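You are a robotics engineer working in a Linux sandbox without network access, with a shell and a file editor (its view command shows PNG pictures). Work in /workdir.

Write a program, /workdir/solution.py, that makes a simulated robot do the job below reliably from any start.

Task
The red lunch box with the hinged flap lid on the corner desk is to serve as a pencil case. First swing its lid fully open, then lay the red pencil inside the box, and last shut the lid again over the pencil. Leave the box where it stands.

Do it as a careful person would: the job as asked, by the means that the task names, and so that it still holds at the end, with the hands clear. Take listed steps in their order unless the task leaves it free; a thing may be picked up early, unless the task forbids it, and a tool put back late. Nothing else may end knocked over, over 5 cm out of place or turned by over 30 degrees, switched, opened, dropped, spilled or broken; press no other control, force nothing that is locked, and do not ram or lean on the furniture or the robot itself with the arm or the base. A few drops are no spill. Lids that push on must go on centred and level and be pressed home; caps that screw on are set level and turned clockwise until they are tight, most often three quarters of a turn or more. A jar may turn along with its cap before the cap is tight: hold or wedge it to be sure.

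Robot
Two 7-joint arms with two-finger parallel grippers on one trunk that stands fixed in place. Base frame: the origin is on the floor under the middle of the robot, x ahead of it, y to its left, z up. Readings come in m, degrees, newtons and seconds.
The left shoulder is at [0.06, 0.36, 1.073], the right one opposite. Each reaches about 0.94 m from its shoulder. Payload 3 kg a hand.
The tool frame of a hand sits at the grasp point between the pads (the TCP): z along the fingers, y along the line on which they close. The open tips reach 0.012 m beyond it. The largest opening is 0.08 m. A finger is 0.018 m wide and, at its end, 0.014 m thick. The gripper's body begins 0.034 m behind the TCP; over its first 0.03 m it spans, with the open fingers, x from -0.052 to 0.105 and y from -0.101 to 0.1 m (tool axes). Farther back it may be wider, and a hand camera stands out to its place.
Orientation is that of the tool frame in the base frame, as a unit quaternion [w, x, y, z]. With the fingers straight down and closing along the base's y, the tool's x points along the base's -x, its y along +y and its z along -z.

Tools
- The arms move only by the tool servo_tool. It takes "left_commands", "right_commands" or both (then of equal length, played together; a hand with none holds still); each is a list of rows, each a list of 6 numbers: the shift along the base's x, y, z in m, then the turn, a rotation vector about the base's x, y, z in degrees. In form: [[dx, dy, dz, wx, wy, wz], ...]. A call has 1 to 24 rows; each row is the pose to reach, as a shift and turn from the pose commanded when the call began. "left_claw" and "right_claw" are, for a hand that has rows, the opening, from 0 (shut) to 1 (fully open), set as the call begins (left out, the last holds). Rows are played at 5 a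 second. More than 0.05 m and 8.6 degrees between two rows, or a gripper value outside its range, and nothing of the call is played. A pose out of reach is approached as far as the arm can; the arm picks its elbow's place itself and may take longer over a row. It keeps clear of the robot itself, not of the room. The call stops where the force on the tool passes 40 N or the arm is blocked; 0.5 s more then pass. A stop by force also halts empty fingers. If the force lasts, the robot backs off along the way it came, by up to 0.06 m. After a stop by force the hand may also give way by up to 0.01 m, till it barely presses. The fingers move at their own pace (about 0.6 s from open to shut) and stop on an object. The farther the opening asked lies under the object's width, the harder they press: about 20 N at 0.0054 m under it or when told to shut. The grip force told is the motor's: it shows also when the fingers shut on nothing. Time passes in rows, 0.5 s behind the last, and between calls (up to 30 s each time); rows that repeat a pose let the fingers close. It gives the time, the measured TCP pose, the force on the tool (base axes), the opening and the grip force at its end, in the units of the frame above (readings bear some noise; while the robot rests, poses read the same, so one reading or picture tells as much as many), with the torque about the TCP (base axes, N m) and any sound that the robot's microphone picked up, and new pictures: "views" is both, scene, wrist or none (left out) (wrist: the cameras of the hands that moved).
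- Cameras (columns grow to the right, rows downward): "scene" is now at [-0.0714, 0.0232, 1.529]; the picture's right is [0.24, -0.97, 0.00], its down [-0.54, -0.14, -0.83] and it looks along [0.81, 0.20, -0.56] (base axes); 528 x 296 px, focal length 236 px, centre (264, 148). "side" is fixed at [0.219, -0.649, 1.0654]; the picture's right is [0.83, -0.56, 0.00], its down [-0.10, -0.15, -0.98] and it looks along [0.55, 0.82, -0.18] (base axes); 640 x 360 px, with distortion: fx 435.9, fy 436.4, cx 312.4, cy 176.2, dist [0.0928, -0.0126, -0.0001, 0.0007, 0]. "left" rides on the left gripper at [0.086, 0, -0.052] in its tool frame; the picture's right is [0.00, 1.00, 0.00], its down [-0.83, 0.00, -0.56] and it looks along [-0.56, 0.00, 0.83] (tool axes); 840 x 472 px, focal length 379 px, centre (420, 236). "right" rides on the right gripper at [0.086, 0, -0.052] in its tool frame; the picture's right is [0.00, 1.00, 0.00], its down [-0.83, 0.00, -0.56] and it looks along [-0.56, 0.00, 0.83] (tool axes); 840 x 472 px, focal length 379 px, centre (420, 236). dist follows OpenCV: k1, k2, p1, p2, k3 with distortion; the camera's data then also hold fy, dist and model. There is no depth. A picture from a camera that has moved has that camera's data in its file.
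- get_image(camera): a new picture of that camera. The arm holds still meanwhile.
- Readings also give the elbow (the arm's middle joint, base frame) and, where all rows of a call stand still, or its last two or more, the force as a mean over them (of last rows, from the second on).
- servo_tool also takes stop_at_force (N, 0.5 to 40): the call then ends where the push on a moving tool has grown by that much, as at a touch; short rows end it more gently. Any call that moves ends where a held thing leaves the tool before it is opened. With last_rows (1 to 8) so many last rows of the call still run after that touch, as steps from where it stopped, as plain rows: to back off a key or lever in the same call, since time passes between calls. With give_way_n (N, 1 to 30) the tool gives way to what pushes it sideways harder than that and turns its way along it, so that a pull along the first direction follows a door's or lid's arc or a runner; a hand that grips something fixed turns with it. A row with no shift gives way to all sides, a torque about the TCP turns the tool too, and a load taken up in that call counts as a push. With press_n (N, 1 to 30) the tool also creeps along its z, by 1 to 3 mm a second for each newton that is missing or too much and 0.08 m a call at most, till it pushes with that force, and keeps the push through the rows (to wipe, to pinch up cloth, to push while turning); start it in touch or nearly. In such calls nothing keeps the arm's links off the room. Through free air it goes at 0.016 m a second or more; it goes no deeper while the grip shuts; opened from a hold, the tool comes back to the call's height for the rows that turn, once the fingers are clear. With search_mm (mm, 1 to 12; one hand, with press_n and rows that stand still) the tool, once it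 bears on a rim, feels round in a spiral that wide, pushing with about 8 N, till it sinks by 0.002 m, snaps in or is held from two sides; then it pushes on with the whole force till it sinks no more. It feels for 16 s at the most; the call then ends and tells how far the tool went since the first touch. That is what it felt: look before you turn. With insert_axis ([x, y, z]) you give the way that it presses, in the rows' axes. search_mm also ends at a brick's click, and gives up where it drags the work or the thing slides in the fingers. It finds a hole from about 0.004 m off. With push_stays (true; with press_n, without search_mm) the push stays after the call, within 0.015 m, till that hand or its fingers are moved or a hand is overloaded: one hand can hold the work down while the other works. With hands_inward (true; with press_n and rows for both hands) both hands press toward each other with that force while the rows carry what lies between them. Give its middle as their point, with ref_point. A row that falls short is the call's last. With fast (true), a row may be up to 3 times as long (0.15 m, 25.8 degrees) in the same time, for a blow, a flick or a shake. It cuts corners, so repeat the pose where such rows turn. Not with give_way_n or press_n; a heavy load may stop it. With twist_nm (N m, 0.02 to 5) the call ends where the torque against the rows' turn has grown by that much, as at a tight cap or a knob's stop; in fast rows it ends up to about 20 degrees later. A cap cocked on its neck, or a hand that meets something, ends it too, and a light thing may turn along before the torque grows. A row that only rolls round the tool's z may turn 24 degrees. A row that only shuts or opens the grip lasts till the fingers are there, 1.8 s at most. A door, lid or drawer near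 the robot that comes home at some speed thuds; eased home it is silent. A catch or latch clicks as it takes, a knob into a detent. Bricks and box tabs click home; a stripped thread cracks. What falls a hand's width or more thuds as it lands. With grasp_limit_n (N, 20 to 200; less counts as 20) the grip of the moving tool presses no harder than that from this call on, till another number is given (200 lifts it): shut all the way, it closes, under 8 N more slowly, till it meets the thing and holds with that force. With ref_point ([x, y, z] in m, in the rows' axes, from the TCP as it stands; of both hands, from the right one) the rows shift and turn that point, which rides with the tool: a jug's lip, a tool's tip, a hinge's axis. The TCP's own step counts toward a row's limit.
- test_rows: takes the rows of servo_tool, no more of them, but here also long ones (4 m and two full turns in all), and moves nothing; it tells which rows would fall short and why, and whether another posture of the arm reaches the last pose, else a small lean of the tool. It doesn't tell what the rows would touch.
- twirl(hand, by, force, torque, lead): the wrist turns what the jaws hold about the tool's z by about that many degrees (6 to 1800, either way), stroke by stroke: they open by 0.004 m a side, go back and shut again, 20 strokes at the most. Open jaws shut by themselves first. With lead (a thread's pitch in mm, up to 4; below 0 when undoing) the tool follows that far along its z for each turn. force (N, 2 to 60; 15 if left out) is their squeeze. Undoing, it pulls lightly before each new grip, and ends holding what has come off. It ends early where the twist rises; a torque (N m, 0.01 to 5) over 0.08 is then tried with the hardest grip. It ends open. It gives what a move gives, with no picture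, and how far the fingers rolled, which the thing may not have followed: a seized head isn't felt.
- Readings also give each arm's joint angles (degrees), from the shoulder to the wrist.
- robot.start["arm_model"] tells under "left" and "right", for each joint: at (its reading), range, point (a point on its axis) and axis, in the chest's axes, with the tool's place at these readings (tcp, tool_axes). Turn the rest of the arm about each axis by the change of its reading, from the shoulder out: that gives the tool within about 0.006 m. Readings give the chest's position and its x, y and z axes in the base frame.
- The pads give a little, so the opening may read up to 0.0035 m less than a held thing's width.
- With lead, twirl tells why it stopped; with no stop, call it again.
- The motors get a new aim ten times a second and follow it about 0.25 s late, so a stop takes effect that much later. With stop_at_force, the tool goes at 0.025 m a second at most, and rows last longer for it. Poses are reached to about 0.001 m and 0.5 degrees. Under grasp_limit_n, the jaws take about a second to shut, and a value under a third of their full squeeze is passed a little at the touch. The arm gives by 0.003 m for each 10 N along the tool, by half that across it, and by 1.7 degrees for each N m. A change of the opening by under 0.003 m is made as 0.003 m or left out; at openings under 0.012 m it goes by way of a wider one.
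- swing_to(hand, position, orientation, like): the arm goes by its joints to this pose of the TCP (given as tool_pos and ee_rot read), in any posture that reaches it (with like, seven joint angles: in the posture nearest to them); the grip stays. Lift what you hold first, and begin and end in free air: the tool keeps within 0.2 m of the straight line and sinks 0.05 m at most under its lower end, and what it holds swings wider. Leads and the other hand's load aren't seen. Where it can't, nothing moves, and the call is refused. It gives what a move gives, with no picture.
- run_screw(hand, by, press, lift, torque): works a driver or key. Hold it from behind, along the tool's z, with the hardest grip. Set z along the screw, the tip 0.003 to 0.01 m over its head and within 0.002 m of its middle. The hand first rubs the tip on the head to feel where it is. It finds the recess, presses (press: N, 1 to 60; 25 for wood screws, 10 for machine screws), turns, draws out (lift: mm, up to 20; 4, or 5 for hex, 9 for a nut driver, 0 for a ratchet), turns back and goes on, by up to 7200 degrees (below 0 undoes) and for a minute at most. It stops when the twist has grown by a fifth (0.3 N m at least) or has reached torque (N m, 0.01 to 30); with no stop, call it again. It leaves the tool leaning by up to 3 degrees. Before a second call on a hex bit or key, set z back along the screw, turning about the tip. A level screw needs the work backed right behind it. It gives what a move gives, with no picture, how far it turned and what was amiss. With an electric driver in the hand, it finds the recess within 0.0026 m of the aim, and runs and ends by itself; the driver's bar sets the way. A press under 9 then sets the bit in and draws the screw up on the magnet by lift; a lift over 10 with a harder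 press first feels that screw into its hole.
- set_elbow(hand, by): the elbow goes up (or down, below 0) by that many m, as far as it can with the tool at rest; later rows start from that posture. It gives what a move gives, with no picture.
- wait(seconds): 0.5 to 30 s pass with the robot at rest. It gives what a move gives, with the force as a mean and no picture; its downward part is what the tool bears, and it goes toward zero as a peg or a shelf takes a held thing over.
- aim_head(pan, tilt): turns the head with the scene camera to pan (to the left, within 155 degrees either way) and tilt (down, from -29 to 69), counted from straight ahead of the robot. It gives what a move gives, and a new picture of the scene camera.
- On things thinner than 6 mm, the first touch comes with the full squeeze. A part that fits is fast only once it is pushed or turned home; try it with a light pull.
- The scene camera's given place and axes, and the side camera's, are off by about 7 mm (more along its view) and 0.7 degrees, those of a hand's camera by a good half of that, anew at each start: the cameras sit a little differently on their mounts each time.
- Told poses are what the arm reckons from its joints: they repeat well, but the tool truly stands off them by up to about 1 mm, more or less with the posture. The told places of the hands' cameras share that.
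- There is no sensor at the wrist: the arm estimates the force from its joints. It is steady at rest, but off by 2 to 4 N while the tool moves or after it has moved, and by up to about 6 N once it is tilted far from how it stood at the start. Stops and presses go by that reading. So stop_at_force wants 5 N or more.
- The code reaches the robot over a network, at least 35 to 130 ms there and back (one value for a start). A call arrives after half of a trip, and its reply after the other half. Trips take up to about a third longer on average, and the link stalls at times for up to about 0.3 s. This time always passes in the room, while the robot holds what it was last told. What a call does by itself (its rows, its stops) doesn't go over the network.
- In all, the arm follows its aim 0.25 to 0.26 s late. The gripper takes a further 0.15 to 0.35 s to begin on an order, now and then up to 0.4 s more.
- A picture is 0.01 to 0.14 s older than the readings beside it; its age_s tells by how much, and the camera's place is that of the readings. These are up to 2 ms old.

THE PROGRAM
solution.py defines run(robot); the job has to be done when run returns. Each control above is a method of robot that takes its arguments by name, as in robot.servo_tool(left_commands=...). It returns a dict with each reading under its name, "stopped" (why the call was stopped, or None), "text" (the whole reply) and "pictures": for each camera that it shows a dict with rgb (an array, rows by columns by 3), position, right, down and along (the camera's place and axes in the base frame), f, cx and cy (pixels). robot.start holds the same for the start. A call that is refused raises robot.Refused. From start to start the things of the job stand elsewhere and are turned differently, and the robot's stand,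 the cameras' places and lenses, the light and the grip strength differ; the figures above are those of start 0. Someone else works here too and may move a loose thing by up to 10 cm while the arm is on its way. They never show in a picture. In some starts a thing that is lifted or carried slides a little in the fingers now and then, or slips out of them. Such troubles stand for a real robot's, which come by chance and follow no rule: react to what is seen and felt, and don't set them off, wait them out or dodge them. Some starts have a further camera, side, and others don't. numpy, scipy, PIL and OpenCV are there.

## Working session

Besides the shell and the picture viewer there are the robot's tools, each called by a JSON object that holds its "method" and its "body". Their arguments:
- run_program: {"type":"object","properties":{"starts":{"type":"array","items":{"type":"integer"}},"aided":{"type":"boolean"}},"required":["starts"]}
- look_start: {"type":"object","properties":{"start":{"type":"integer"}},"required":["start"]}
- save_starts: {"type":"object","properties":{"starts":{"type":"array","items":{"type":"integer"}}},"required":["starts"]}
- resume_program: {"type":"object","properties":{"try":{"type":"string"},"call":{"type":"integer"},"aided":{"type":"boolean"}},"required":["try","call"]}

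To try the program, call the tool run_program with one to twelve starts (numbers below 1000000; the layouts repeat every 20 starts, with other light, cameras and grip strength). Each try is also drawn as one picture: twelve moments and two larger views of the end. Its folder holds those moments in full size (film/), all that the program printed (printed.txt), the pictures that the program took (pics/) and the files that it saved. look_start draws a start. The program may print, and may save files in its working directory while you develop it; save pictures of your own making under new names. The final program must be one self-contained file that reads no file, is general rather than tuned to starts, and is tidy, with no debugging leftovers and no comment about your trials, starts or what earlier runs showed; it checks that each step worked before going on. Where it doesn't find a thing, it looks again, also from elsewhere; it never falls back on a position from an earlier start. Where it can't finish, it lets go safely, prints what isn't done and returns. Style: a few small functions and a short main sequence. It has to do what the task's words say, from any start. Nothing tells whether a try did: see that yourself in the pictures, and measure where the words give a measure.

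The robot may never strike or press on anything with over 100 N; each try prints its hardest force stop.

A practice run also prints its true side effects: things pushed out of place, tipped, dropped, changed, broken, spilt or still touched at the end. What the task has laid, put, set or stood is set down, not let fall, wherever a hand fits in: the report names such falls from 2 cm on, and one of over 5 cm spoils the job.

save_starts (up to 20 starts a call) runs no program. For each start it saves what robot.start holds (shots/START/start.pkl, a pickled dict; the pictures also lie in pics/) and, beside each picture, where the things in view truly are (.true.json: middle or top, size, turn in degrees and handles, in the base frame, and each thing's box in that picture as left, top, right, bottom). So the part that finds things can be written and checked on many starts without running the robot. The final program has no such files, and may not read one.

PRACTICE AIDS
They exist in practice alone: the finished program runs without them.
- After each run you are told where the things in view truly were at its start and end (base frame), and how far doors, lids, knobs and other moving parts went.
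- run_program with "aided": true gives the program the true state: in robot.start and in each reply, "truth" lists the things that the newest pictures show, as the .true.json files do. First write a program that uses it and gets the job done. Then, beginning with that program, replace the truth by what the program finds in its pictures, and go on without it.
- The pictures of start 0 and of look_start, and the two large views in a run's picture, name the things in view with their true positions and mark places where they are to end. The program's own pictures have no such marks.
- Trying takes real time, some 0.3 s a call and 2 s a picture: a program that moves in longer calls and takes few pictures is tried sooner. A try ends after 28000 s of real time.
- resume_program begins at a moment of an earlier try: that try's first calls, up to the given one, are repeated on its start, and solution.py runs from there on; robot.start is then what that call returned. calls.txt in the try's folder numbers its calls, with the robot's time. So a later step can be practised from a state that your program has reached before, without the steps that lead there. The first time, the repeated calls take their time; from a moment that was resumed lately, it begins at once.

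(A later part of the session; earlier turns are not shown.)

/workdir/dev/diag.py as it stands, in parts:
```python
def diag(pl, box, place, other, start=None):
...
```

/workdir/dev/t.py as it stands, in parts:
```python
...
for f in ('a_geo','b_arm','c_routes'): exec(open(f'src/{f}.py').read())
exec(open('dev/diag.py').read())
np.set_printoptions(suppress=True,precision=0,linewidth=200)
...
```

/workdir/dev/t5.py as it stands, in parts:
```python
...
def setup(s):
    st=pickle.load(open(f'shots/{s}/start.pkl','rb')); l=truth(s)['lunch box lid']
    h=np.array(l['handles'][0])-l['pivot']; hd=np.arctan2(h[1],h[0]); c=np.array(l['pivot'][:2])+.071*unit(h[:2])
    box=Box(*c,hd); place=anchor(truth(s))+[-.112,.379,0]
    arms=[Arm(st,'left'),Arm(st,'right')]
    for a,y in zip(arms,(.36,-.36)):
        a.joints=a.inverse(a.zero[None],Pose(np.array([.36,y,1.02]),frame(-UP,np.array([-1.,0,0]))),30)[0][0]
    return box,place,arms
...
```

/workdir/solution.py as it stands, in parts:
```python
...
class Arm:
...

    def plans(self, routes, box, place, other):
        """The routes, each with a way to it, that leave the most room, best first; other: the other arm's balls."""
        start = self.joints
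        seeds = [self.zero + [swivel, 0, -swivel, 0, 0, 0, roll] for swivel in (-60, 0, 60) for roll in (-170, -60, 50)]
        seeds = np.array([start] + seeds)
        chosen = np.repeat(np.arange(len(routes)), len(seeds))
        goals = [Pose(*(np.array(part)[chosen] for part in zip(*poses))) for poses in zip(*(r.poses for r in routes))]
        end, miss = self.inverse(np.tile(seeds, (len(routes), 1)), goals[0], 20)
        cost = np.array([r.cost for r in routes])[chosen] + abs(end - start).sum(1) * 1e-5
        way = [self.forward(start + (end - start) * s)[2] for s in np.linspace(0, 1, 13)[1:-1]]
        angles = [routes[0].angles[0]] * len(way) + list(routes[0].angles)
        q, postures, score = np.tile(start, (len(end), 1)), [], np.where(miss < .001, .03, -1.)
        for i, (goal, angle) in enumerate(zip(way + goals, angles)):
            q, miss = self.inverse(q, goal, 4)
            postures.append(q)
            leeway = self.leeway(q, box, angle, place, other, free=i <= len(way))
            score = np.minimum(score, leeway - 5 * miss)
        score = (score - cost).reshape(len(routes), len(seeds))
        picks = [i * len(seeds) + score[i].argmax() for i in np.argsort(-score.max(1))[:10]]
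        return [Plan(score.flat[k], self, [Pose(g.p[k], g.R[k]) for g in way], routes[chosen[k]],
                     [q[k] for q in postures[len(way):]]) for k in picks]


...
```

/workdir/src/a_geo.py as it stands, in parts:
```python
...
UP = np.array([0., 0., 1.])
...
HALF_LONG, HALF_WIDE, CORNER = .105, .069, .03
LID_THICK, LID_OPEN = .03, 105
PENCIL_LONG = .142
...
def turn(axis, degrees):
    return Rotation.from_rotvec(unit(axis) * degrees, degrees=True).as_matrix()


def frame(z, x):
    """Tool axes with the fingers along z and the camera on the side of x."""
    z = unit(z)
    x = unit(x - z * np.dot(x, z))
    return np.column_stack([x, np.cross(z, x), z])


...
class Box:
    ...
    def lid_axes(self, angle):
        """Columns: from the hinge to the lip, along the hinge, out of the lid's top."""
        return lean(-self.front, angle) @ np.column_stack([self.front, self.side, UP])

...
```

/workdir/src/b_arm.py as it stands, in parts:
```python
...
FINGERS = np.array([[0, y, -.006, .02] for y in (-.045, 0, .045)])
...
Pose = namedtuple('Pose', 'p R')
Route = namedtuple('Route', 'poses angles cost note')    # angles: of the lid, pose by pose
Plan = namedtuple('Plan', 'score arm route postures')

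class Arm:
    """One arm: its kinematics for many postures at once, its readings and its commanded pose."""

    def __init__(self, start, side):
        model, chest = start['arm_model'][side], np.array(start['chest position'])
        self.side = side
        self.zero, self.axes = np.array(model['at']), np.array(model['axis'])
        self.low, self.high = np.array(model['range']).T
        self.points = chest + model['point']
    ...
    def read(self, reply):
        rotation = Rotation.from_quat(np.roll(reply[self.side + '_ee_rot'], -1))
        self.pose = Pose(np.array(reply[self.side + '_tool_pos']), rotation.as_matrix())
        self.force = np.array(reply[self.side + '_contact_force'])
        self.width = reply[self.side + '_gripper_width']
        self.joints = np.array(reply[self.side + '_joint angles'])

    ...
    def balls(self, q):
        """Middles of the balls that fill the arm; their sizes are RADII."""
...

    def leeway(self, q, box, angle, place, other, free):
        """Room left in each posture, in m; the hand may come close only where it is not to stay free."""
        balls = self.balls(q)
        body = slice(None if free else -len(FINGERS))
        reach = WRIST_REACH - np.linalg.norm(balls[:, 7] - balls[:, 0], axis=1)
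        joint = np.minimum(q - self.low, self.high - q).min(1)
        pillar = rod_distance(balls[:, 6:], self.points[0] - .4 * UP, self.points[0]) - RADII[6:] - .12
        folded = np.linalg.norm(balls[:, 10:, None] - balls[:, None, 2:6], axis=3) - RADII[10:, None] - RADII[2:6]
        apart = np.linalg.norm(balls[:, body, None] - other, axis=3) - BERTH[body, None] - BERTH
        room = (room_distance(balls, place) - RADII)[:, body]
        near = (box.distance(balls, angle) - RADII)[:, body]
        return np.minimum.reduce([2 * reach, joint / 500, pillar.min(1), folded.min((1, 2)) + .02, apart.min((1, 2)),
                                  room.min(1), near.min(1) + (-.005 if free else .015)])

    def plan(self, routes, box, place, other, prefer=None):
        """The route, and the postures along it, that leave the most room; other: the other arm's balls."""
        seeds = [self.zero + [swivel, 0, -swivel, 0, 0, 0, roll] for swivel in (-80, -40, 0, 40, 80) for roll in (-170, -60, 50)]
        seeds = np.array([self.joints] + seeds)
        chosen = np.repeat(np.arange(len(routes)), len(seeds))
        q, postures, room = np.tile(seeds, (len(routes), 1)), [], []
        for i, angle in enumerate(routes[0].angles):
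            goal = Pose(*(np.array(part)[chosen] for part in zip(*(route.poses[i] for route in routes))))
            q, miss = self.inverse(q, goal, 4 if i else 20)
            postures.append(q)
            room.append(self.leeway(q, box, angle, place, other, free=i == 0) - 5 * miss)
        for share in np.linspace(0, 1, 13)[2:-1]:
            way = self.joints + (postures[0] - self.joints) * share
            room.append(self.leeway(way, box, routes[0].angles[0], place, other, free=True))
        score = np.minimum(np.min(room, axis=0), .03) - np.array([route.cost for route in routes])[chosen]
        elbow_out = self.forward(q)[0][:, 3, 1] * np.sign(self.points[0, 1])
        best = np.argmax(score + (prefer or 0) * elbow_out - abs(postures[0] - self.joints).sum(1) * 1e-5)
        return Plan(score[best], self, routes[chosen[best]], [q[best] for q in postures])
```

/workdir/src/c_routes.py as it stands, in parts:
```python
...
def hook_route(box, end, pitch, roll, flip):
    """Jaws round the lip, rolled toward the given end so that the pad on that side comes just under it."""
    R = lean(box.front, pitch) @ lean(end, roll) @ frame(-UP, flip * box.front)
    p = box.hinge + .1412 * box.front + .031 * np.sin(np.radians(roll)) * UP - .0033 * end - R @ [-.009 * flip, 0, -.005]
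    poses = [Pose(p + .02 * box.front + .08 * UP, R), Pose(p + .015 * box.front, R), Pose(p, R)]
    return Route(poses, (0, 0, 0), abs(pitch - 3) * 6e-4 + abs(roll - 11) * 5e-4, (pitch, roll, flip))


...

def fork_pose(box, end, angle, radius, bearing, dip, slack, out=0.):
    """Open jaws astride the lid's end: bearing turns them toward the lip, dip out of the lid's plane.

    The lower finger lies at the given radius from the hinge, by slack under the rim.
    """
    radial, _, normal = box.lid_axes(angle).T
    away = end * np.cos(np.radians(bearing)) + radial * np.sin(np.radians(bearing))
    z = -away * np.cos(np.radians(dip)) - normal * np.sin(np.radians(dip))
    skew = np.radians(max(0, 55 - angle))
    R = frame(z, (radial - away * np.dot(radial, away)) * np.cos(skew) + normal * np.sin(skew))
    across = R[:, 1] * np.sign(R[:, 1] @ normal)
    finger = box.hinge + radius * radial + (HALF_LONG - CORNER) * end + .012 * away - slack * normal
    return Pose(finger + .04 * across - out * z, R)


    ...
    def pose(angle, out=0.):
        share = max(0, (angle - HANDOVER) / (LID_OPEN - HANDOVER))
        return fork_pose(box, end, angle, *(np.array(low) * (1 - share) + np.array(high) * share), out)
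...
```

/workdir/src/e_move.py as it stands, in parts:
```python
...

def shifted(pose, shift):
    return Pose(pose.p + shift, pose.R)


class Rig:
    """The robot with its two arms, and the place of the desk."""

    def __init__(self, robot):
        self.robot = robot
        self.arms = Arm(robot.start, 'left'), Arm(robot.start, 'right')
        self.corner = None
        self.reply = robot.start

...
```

```bash
cd /workdir; python3 - <<'E'
s=open('src/c_routes.py').read()
a=s.index('def fork_pose')
s=s[:a]+'''def fork_pose(box, angle, bearing, dip, flip, slack=.002):
    """Jaws astride the lid's front edge, the lower one under the lip, and the opening that leaves a little play.

    The hand stands off the lid's middle line by bearing and off its plane by dip.
    """
    radial, side, normal = box.lid_axes(angle).T
    bearing, (cos, sin) = np.radians(bearing), turn(UP, dip)[:2, 0]
    away = radial * np.cos(bearing) + side * np.sin(bearing)
    along, across, sideways = -cos * away - sin * normal, cos * normal - sin * away, np.cross(normal, away)
    lip, rim, top = (back / np.cos(bearing) * away + up * normal for back, up in ((0, .002), (-.0065, 0), (-.013, .03)))
    tips = max(lip @ along + .012 / np.cos(bearing), top @ along + .012)
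    lower = min(lip @ across, rim @ across) - slack
    upper = max(top @ across, (LID_THICK + tips * sin) / cos) + .008
    width = .08 if angle < 40 else min(upper - lower, .08)
    p = box.hinge + .1465 * radial + (tips - .012) * along + (lower + width / 2) * across
    return Pose(p - .009 * np.sign(bearing) * sideways, frame(along, flip * sideways)), width


def fork_route(box, low, high, flip):
    """Carries the lid from ajar to fully open; low and high are the bearing and dip at the two ends."""
    angles = np.linspace(LID_AJAR, LID_OPEN, 10)
    poses, widths = zip(*(fork_pose(box, angle, *np.array(low) * (1 - share) + np.array(high) * share, flip)
                          for angle, share in zip(angles, np.linspace(0, 1, 10))))
    before = [shifted(poses[0], .03 * box.front + .06 * UP), shifted(poses[0], .02 * box.front)]
    after = [shifted(poses[-1], -.06 * poses[-1].R[:, 2])]
    cost = (abs(low[0]) + abs(high[0]) + max(-15 - high[1], high[1] - 15, 0)) * 1.5e-4
    return Route(before + list(poses) + after, np.r_[LID_AJAR, LID_AJAR, angles, LID_OPEN], cost, (low, high, flip))


def fork_routes(box):
    lows = [(bearing, 50) for bearing in (-45, -25, 0, 25, 45)]
    highs = [(bearing, dip) for bearing in (-25, 0, 25) for dip in (-40, -15, 10, 35, 50)]
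    return [fork_route(box, *shape) for shape in product(lows, highs, (1, -1))]
'''
s=s.replace("abs(roll - 11) * 5e-4, (pitch, roll, flip))","abs(roll - 11) * 5e-4, (pitch, roll, flip), .02)")
open('src/c_routes.py','w').write(s)
s=open('src/b_arm.py').read()
s=s.replace("Route = namedtuple('Route', 'poses angles cost note')    # angles: of the lid, pose by pose","Route = namedtuple('Route', 'poses angles cost note snug', defaults=[0, None, .008])    # angles: of the lid, pose by pose")
s=s.replace("def leeway(self, q, box, angle, place, other, free):","def leeway(self, q, box, angle, place, other, snug=None):")
s=s.replace("body = slice(None if free else -len(FINGERS))","body = slice(-len(FINGERS) if snug else None)").replace("near.min(1) + (-.005 if free else .015)","near.min(1) + (snug or -.005)")
s=s.replace("place, other, free=i == 0)","place, other, routes[0].snug if i else None)").replace("place, other, free=True)","place, other)")
open('src/b_arm.py','w').write(s)
s=open('src/e_move.py').read()
sh=s[s.index("def shifted"):s.index("class Rig")]
s=s.replace(sh,"");open('src/e_move.py','w').write(s)
s=open('src/b_arm.py').read()
s=s.replace("class Arm:",sh+"class Arm:");open('src/b_arm.py','w').write(s)
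s=open('src/a_geo.py').read()
s=s.replace("LID_THICK, LID_OPEN = .03, 105","LID_THICK, LID_AJAR, LID_OPEN = .03, 2.6, 105");open('src/a_geo.py','w').write(s)
s=open('dev/diag.py').read()
s=s.replace("(-.005 if free else .015)","(-.005 if free else pl.route.snug)");open('dev/diag.py','w').write(s)
E
cat > dev/t7.py <<'E'
exec(open('dev/t5.py').read().split('def one')[0])
def one(s):
    box,place,arms=setup(s); res=[]; t=time.time()
    for A,B in (arms,arms[::-1]):
        ob=B.balls(B.joints[None])[0]
        f=A.plan(fork_routes(box),box,place,ob)
        res.append(f'{A.side[0]} {f.score*1e3:.0f} {f.route.note} '+(diag(f,box,place,ob).split(') ')[0][:24] if f.score>-.2 else ''))
    return f'{s} {np.degrees(box.pose[2]):.0f} '+' | '.join(res)+f' {time.time()-t:.1f}s'
from multiprocessing import Pool
for r in Pool(2).map(one,range(20)): print(r)
E
time OMP_NUM_THREADS=1 python3 dev/t7.py
```

```text
0 -87 l -588 ((-45, 50), (-25, -15), 1)  | r 28 ((0, 50), (0, -15), -1) room28@1(11,)[ 22. -82.  6.8s
1 -96 l -689 ((-45, 50), (0, -15), -1)  | r -91 ((-25, 50), (-25, -40), -1) miss-171@11(0, 7.0s
2 -106 l -228 ((-45, 50), (0, -15), 1)  | r 18 ((0, 50), (0, -40), -1) near22@11(14, 6.9s
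3 31 l -282 ((45, 50), (-25, 10), 1)  | r -557 ((45, 50), (0, -15), 1)  7.0s
4 -167 l -512 ((-45, 50), (-25, -40), -1)  | r 14 ((0, 50), (0, -40), -1) reach18@11(0, 7.0s
5 90 l 30 ((0, 50), (0, -15), 1) near30@2(14, | r 14 ((45, 50), (0, -15), -1) reach21@0(0, 6.9s
6 165 l 18 ((0, 50), (0, -40), -1) reach22@11(0, | r 30 ((0, 50), (0, -15), 1) joint30@-10(3, 7.0s
7 84 l 8 ((0, 50), (25, -40), -1) near16@11(20, | r 20 ((45, 50), (0, -15), -1) near26@2(12, 6.4s
8 147 l -634 ((0, 50), (0, -40), -1)  | r 8 ((0, 50), (25, -40), -1) near16@11(20, 6.5s
9 136 l 8 ((0, 50), (25, -40), -1) near16@11(20, | r 30 ((0, 50), (0, -15), 1) near30@2(14, 6.9s
10 45 l -352 ((45, 50), (25, -15), -1)  | r -207 ((45, 50), (-25, -15), 1)  6.4s
11 -84 l -280 ((-45, 50), (0, 10), -1)  | r 30 ((0, 50), (0, -15), -1) near30@2(14, 6.5s
12 -115 l -46 ((-45, 50), (0, -15), -1) apart-39@0(27, 20 | r 24 ((0, 50), (0, -15), -1) joint24@-10(3, 6.5s
13 -100 l -532 ((-45, 50), (0, -15), -1)  | r 18 ((0, 50), (0, -40), -1) near22@11(14, 6.5s
14 60 l 27 ((0, 50), (0, -15), 1) reach27@1(0, | r -180 ((45, 50), (0, -15), -1) miss-214@0(0, 6.5s
15 19 l -324 ((45, 50), (0, -15), 1)  | r -278 ((-45, 50), (0, 35), -1)  6.6s
16 115 l 18 ((0, 50), (0, -40), 1) near22@11(14, | r 26 ((25, 50), (0, -15), 1) near30@2(14, 6.5s
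17 91 l -216 ((45, 50), (25, -40), -1)  | r -314 ((45, 50), (0, -15), 1)  6.5s
18 63 l -278 ((25, 50), (25, -40), 1)  | r 20 ((45, 50), (0, -15), -1) near26@2(12, 6.8s
19 178 l -26 ((0, 50), (-25, -40), -1) miss-19@11(0, | r 20 ((0, 50), (25, -15), -1) near24@11(20, 7.3s
real	1m15.113s
user	2m2.004s
sys	0m12.023s
```

```bash
cd /workdir; ls; wc -l src/*.py; cat dev/build.sh; cat src/a_geo.py src/b_arm.py
```

```text
__pycache__
dev
pics
runs
shots
solution.py
src
start0
   84 src/a_geo.py
  106 src/b_arm.py
   60 src/c_routes.py
   49 src/d_see.py
   84 src/e_move.py
  134 src/f_job.py
   17 src/z_dev.py
  534 total
#!/bin/bash
cd /workdir; cat src/[a-z]_*.py > solution.py; python3 -m py_compile solution.py
"""Open the red lunch box, lay the red pencil in it and shut it again."""
from collections import namedtuple
from itertools import product

import cv2
import numpy as np
from scipy.optimize import least_squares
from scipy.spatial.transform import Rotation

UP = np.array([0., 0., 1.])
DESK = .73
HINGE_Z, HINGE_BACK = .775, .071      # height of the hinge; how far it lies behind the box's middle
HALF_LONG, HALF_WIDE, CORNER = .105, .069, .03
LID_THICK, LID_AJAR, LID_OPEN = .03, 2.6, 105
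PENCIL_LONG = .142


class Failed(Exception):
    """A step that could not be done."""


# ---------------------------------------------------------------- geometry

def unit(v):
    return np.asarray(v, float) / np.linalg.norm(v)


def turn(axis, degrees):
    return Rotation.from_rotvec(unit(axis) * degrees, degrees=True).as_matrix()


def frame(z, x):
    """Tool axes with the fingers along z and the camera on the side of x."""
    z = unit(z)
    x = unit(x - z * np.dot(x, z))
    return np.column_stack([x, np.cross(z, x), z])


def lean(toward, degrees):
    """Turn that tips the top of an upright thing toward a level direction."""
    return turn(np.cross(UP, toward), degrees)


def block_distance(points, half, corner=0.):
    """Distance of points from a block about the origin whose upright edges are rounded."""
    d = abs(points) - half + [corner, corner, 0]
    side = np.linalg.norm(np.maximum(d[..., :2], 0), axis=-1) + np.minimum(d[..., :2].max(-1), 0) - corner
    return np.hypot(np.maximum(side, 0), np.maximum(d[..., 2], 0)) + np.minimum(np.maximum(side, d[..., 2]), 0)


def rod_distance(points, a, b):
    along = np.clip((points - a) @ (b - a) / np.dot(b - a, b - a), 0, 1)
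    return np.linalg.norm(points - a - along[..., None] * (b - a), axis=-1)


class Box:
    """Where the box stands: front points from the hinge to the lip, side along the hinge."""

    def __init__(self, x, y, heading):
        self.pose = np.array([x, y, heading])
        self.front = np.array([np.cos(heading), np.sin(heading), 0])
        self.side = np.cross(UP, self.front)
        self.middle = np.array([x, y, DESK])
        self.hinge = np.array([x, y, HINGE_Z]) - HINGE_BACK * self.front

    def lid_axes(self, angle):
        """Columns: from the hinge to the lip, along the hinge, out of the lid's top."""
        return lean(-self.front, angle) @ np.column_stack([self.front, self.side, UP])

    def distance(self, points, angle):
        base = (points - self.middle - .022 * UP) @ self.lid_axes(0)
        lid = (points - self.hinge) @ self.lid_axes(angle) - [HINGE_BACK, 0, LID_THICK / 2]
        return np.minimum(block_distance(base, np.array([HALF_WIDE, HALF_LONG, .022]), CORNER),
                          block_distance(lid, np.array([HALF_WIDE, HALF_LONG, LID_THICK / 2]), CORNER))


def room_distance(points, corner):
    """Distance from the desk top and the furniture around it, which is placed from the desk's near left corner."""
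    p = points - corner
    monitor = block_distance(p - [.49, -.12, .53], np.array([.355, .12, .22]))
    mug = rod_distance(p, np.array([.35, -.36, 0]), np.array([.35, -.36, .06])) - .075
    fleece = rod_distance(p, np.array([.06, -.77, -.03]), np.array([.5, -1.17, .2])) - .04
    chair = rod_distance(p, np.array([.28, -1.04, .15]), np.array([.56, -1.2, .22])) - .09
    return np.minimum.reduce([p[..., 2], monitor, mug, fleece, chair])


# ---------------------------------------------------------------- arms

# Balls (x, y, z, radius in the tool frame) that fill the palm, the camera and the wrist.
HAND = np.array([[0, y, z, r] for y in (-.08, -.04, 0, .04, .08) for z, r in ((-.056, .02), (-.08, .025))]
                + [[-.036, 0, -.064, .02], [.096, 0, -.066, .02], [.055, 0, -.085, .012],
                   [0, -.065, -.125, .028], [0, .065, -.125, .028]]
                + [[0, 0, z, .048] for z in (-.14, -.19, -.245)])
FINGERS = np.array([[0, y, -.006, .02] for y in (-.045, 0, .045)])
RADII = np.r_[[.085] * 4, [.07] * 4, [.06] * 2, HAND[:, 3], FINGERS[:, 3]]
BERTH = RADII + .015 * (np.arange(len(RADII)) < 10)    # the links keep wider of the other arm than the hand does
WRIST_REACH = .719

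Pose = namedtuple('Pose', 'p R')
Route = namedtuple('Route', 'poses angles cost note snug', defaults=[0, None, .008])    # angles: of the lid, pose by pose
Plan = namedtuple('Plan', 'score arm route postures')


def shifted(pose, shift):
    return Pose(pose.p + shift, pose.R)


class Arm:
    """One arm: its kinematics for many postures at once, its readings and its commanded pose."""

    def __init__(self, start, side):
        model, chest = start['arm_model'][side], np.array(start['chest position'])
        self.side = side
        self.zero, self.axes = np.array(model['at']), np.array(model['axis'])
        self.low, self.high = np.array(model['range']).T
        self.points = chest + model['point']
        self.tool = Pose(chest + model['tcp'], np.array(model['tool_axes']).T)
        self.read(start)
        self.aim = self.pose

    def read(self, reply):
        rotation = Rotation.from_quat(np.roll(reply[self.side + '_ee_rot'], -1))
        self.pose = Pose(np.array(reply[self.side + '_tool_pos']), rotation.as_matrix())
        self.force = np.array(reply[self.side + '_contact_force'])
        self.width = reply[self.side + '_gripper_width']
        self.joints = np.array(reply[self.side + '_joint angles'])

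    def forward(self, q):
        R, shift = np.tile(np.eye(3), (len(q), 1, 1)), np.zeros((len(q), 3))
        points, axes = [], []
        for point, axis, angles in zip(self.points, self.axes, (q - self.zero).T):
            points.append(R @ point + shift)
            axes.append(R @ axis)
            R = R @ Rotation.from_rotvec(np.outer(angles, axis), degrees=True).as_matrix()
            shift = points[-1] - R @ point
        return np.stack(points, 1), np.stack(axes, 1), Pose(R @ self.tool.p + shift, R @ self.tool.R)

    def inverse(self, q, goal, rounds):
        """Postures that reach the goals with the least motion from q, and how far they miss."""
        for _ in range(rounds):
            points, axes, tool = self.forward(q)
            twist = Rotation.from_matrix(goal.R @ tool.R.transpose(0, 2, 1)).as_rotvec()
            miss = np.hstack([goal.p - tool.p, .2 * twist])
            J = np.concatenate([np.cross(axes, tool.p[:, None] - points), .2 * axes], 2)
            step = np.degrees(J @ np.linalg.solve(J.transpose(0, 2, 1) @ J + 1e-4 * np.eye(6), miss[..., None]))
            q = np.clip(q + step[..., 0] / np.maximum(1, abs(step).max(1) / 25), self.low, self.high)
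        return q, np.linalg.norm(miss, axis=1)

    def balls(self, q):
        """Middles of the balls that fill the arm; their sizes are RADII."""
        points, axes, tool = self.forward(q)
        shoulder, elbow, wrist = points[:, 1], points[:, 3], points[:, 5]
        links = [shoulder + (elbow - shoulder) * s for s in (0, .33, .67, 1)]
        links += [elbow + (wrist - elbow) * s for s in (.25, .5, .75, 1)]
        links += [wrist + axes[:, 5] * s for s in (-.055, .055)]
        hand = tool.p[:, None] + np.vstack([HAND, FINGERS])[:, :3] @ tool.R.transpose(0, 2, 1)
        return np.concatenate([np.stack(links, 1), hand], 1)

    def leeway(self, q, box, angle, place, other, snug=None):
        """Room left in each posture, in m; the hand may come close only where it is not to stay free."""
        balls = self.balls(q)
        body = slice(-len(FINGERS) if snug else None)
        reach = WRIST_REACH - np.linalg.norm(balls[:, 7] - balls[:, 0], axis=1)
        joint = np.minimum(q - self.low, self.high - q).min(1)
        pillar = rod_distance(balls[:, 6:], self.points[0] - .4 * UP, self.points[0]) - RADII[6:] - .12
        folded = np.linalg.norm(balls[:, 10:, None] - balls[:, None, 2:6], axis=3) - RADII[10:, None] - RADII[2:6]
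        apart = np.linalg.norm(balls[:, body, None] - other, axis=3) - BERTH[body, None] - BERTH
        room = (room_distance(balls, place) - RADII)[:, body]
        near = (box.distance(balls, angle) - RADII)[:, body]
        return np.minimum.reduce([2 * reach, joint / 500, pillar.min(1), folded.min((1, 2)) + .02, apart.min((1, 2)),
                                  room.min(1), near.min(1) + (snug or -.005)])

    def plan(self, routes, box, place, other, prefer=None):
        """The route, and the postures along it, that leave the most room; other: the other arm's balls."""
        seeds = [self.zero + [swivel, 0, -swivel, 0, 0, 0, roll] for swivel in (-80, -40, 0, 40, 80) for roll in (-170, -60, 50)]
        seeds = np.array([self.joints] + seeds)
        chosen = np.repeat(np.arange(len(routes)), len(seeds))
        q, postures, room = np.tile(seeds, (len(routes), 1)), [], []
        for i, angle in enumerate(routes[0].angles):
            goal = Pose(*(np.array(part)[chosen] for part in zip(*(route.poses[i] for route in routes))))
            q, miss = self.inverse(q, goal, 4 if i else 20)
            postures.append(q)
            room.append(self.leeway(q, box, angle, place, other, routes[0].snug if i else None) - 5 * miss)
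        for share in np.linspace(0, 1, 13)[2:-1]:
            way = self.joints + (postures[0] - self.joints) * share
            room.append(self.leeway(way, box, routes[0].angles[0], place, other))
        score = np.minimum(np.min(room, axis=0), .03) - np.array([route.cost for route in routes])[chosen]
        elbow_out = self.forward(q)[0][:, 3, 1] * np.sign(self.points[0, 1])
        best = np.argmax(score + (prefer or 0) * elbow_out - abs(postures[0] - self.joints).sum(1) * 1e-5)
        return Plan(score[best], self, routes[chosen[best]], [q[best] for q in postures])
```

```bash
cd /workdir; cat src/c_routes.py src/d_see.py
```

```text
# ---------------------------------------------------------------- routes of the hands

def hook_route(box, end, pitch, roll, flip):
    """Jaws round the lip, rolled toward the given end so that the pad on that side comes just under it."""
    R = lean(box.front, pitch) @ lean(end, roll) @ frame(-UP, flip * box.front)
    p = box.hinge + .1412 * box.front + .031 * np.sin(np.radians(roll)) * UP - .0033 * end - R @ [-.009 * flip, 0, -.005]
    poses = [Pose(p + .02 * box.front + .08 * UP, R), Pose(p + .015 * box.front, R), Pose(p, R)]
    return Route(poses, (0, 0, 0), abs(pitch - 3) * 6e-4 + abs(roll - 11) * 5e-4, (pitch, roll, flip), .02)


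def brace_route(box, end, outward, spin, backward):
    """An edge of the shut fingers' tip comes against the end of the box, slantwise across the rim of its base."""
    camera = end * np.sin(np.radians(spin)) - box.front * np.cos(np.radians(spin))
    R = lean(-box.front, backward) @ lean(end, outward) @ frame(-UP, camera)
    corner = min((R @ [x, y, .012] for x in (-.009, .009) for y in (-.014, .014)), key=(end + .1 * UP).dot)
    p = box.hinge + .108 * box.front + .104 * end - .005 * UP - corner
    poses = [Pose(p + .07 * end + .06 * UP, R), Pose(p + .02 * end, R), Pose(p, R)]
    return Route(poses, (0, 0, 0), abs(backward) * 2e-4, (outward, spin, backward))


def brace_routes(box, end):
    slants = [(34, spin, backward) for spin in (10, 30, 50) for backward in (-10, 0, 7)] + [(42, 52, 0), (40, 32, 9)]
    return [brace_route(box, end, *slant) for slant in slants]


def fork_pose(box, angle, bearing, dip, flip, slack=.002):
    """Jaws astride the lid's front edge, the lower one under the lip, and the opening that leaves a little play.

    The hand stands off the lid's middle line by bearing and off its plane by dip.
    """
    radial, side, normal = box.lid_axes(angle).T
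    bearing, (cos, sin) = np.radians(bearing), turn(UP, dip)[:2, 0]
    away = radial * np.cos(bearing) + side * np.sin(bearing)
    along, across, sideways = -cos * away - sin * normal, cos * normal - sin * away, np.cross(normal, away)
    lip, rim, top = (back / np.cos(bearing) * away + up * normal for back, up in ((0, .002), (-.0065, 0), (-.013, .03)))
    tips = max(lip @ along + .012 / np.cos(bearing), top @ along + .012)
    lower = min(lip @ across, rim @ across) - slack
    upper = max(top @ across, (LID_THICK + tips * sin) / cos) + .008
    width = .08 if angle < 40 else min(upper - lower, .08)
    p = box.hinge + .1465 * radial + (tips - .012) * along + (lower + width / 2) * across
    return Pose(p - .009 * np.sign(bearing) * sideways, frame(along, flip * sideways)), width


def fork_route(box, low, high, flip):
    """Carries the lid from ajar to fully open; low and high are the bearing and dip at the two ends."""
    angles = np.linspace(LID_AJAR, LID_OPEN, 10)
    poses, widths = zip(*(fork_pose(box, angle, *np.array(low) * (1 - share) + np.array(high) * share, flip)
                          for angle, share in zip(angles, np.linspace(0, 1, 10))))
    before = [shifted(poses[0], .03 * box.front + .06 * UP), shifted(poses[0], .02 * box.front)]
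    after = [shifted(poses[-1], -.06 * poses[-1].R[:, 2])]
    cost = (abs(low[0]) + abs(high[0]) + max(-15 - high[1], high[1] - 15, 0)) * 1.5e-4
    return Route(before + list(poses) + after, np.r_[LID_AJAR, LID_AJAR, angles, LID_OPEN], cost, (low, high, flip))


def fork_routes(box):
    lows = [(bearing, 50) for bearing in (-45, -25, 0, 25, 45)]
    highs = [(bearing, dip) for bearing in (-25, 0, 25) for dip in (-40, -15, 10, 35, 50)]
    return [fork_route(box, *shape) for shape in product(lows, highs, (1, -1))]


# ---------------------------------------------------------------- seeing

def camera_axes(view):
    return np.column_stack([view['right'], view['down'], view['along']])


def project(view, points):
    local = (points - view['position']) @ camera_axes(view)
    return local[..., :2] / np.maximum(local[..., 2:], 1e-3) * view['f'] + [view['cx'], view['cy']]


def sample(image, pixels):
    pixels = pixels.astype(np.float32)
    return cv2.remap(image, pixels[..., 0], pixels[..., 1], cv2.INTER_LINEAR)


def top_view(view, middle, half, height, cell):
    """The picture laid onto a level square, and the place of each of its cells."""
    steps = np.arange(-half, half, cell)
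    x, y = np.meshgrid(middle[0] + steps, middle[1] + steps, indexing='ij')
    places = np.dstack([x, y, np.full_like(x, height)])
    return sample(view['rgb'], project(view, places)), places


def tinted(rgb, low, high, saturation):
    """Mask of the pixels whose hue lies between low and high degrees, red being 0."""
    hue, strength, value = cv2.split(cv2.cvtColor(rgb.astype(np.float32) / 255, cv2.COLOR_RGB2HSV))
    hue = (hue + 180) % 360 - 180
    return ((low < hue) & (hue < high) & (strength > saturation) & (value > .15)).astype(np.uint8)


def patches(mask, opening=1):
    mask = cv2.morphologyEx(mask, cv2.MORPH_OPEN, np.ones((opening, opening), np.uint8))
    count, labels = cv2.connectedComponents(mask)
    return [labels == i for i in range(1, count)]


def find_desk_corner(view, middle):
    """The near left corner of the wooden top on which the box stands."""
    rgb, places = top_view(view, middle, .9, DESK, .005)
    around = np.linalg.norm(places - middle, axis=2) < .25
    top = max(patches(tinted(rgb, 22, 46, .3), 5), key=lambda patch: (patch & around).sum(), default=None)
    if top is None:
        return None
    points = places[top & (places[..., 0] < middle[0])]
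    left = np.percentile(points[:, 1], 99.5)
    return np.array([points[points[:, 1] > left - .015, 0].min(), left, DESK])
```

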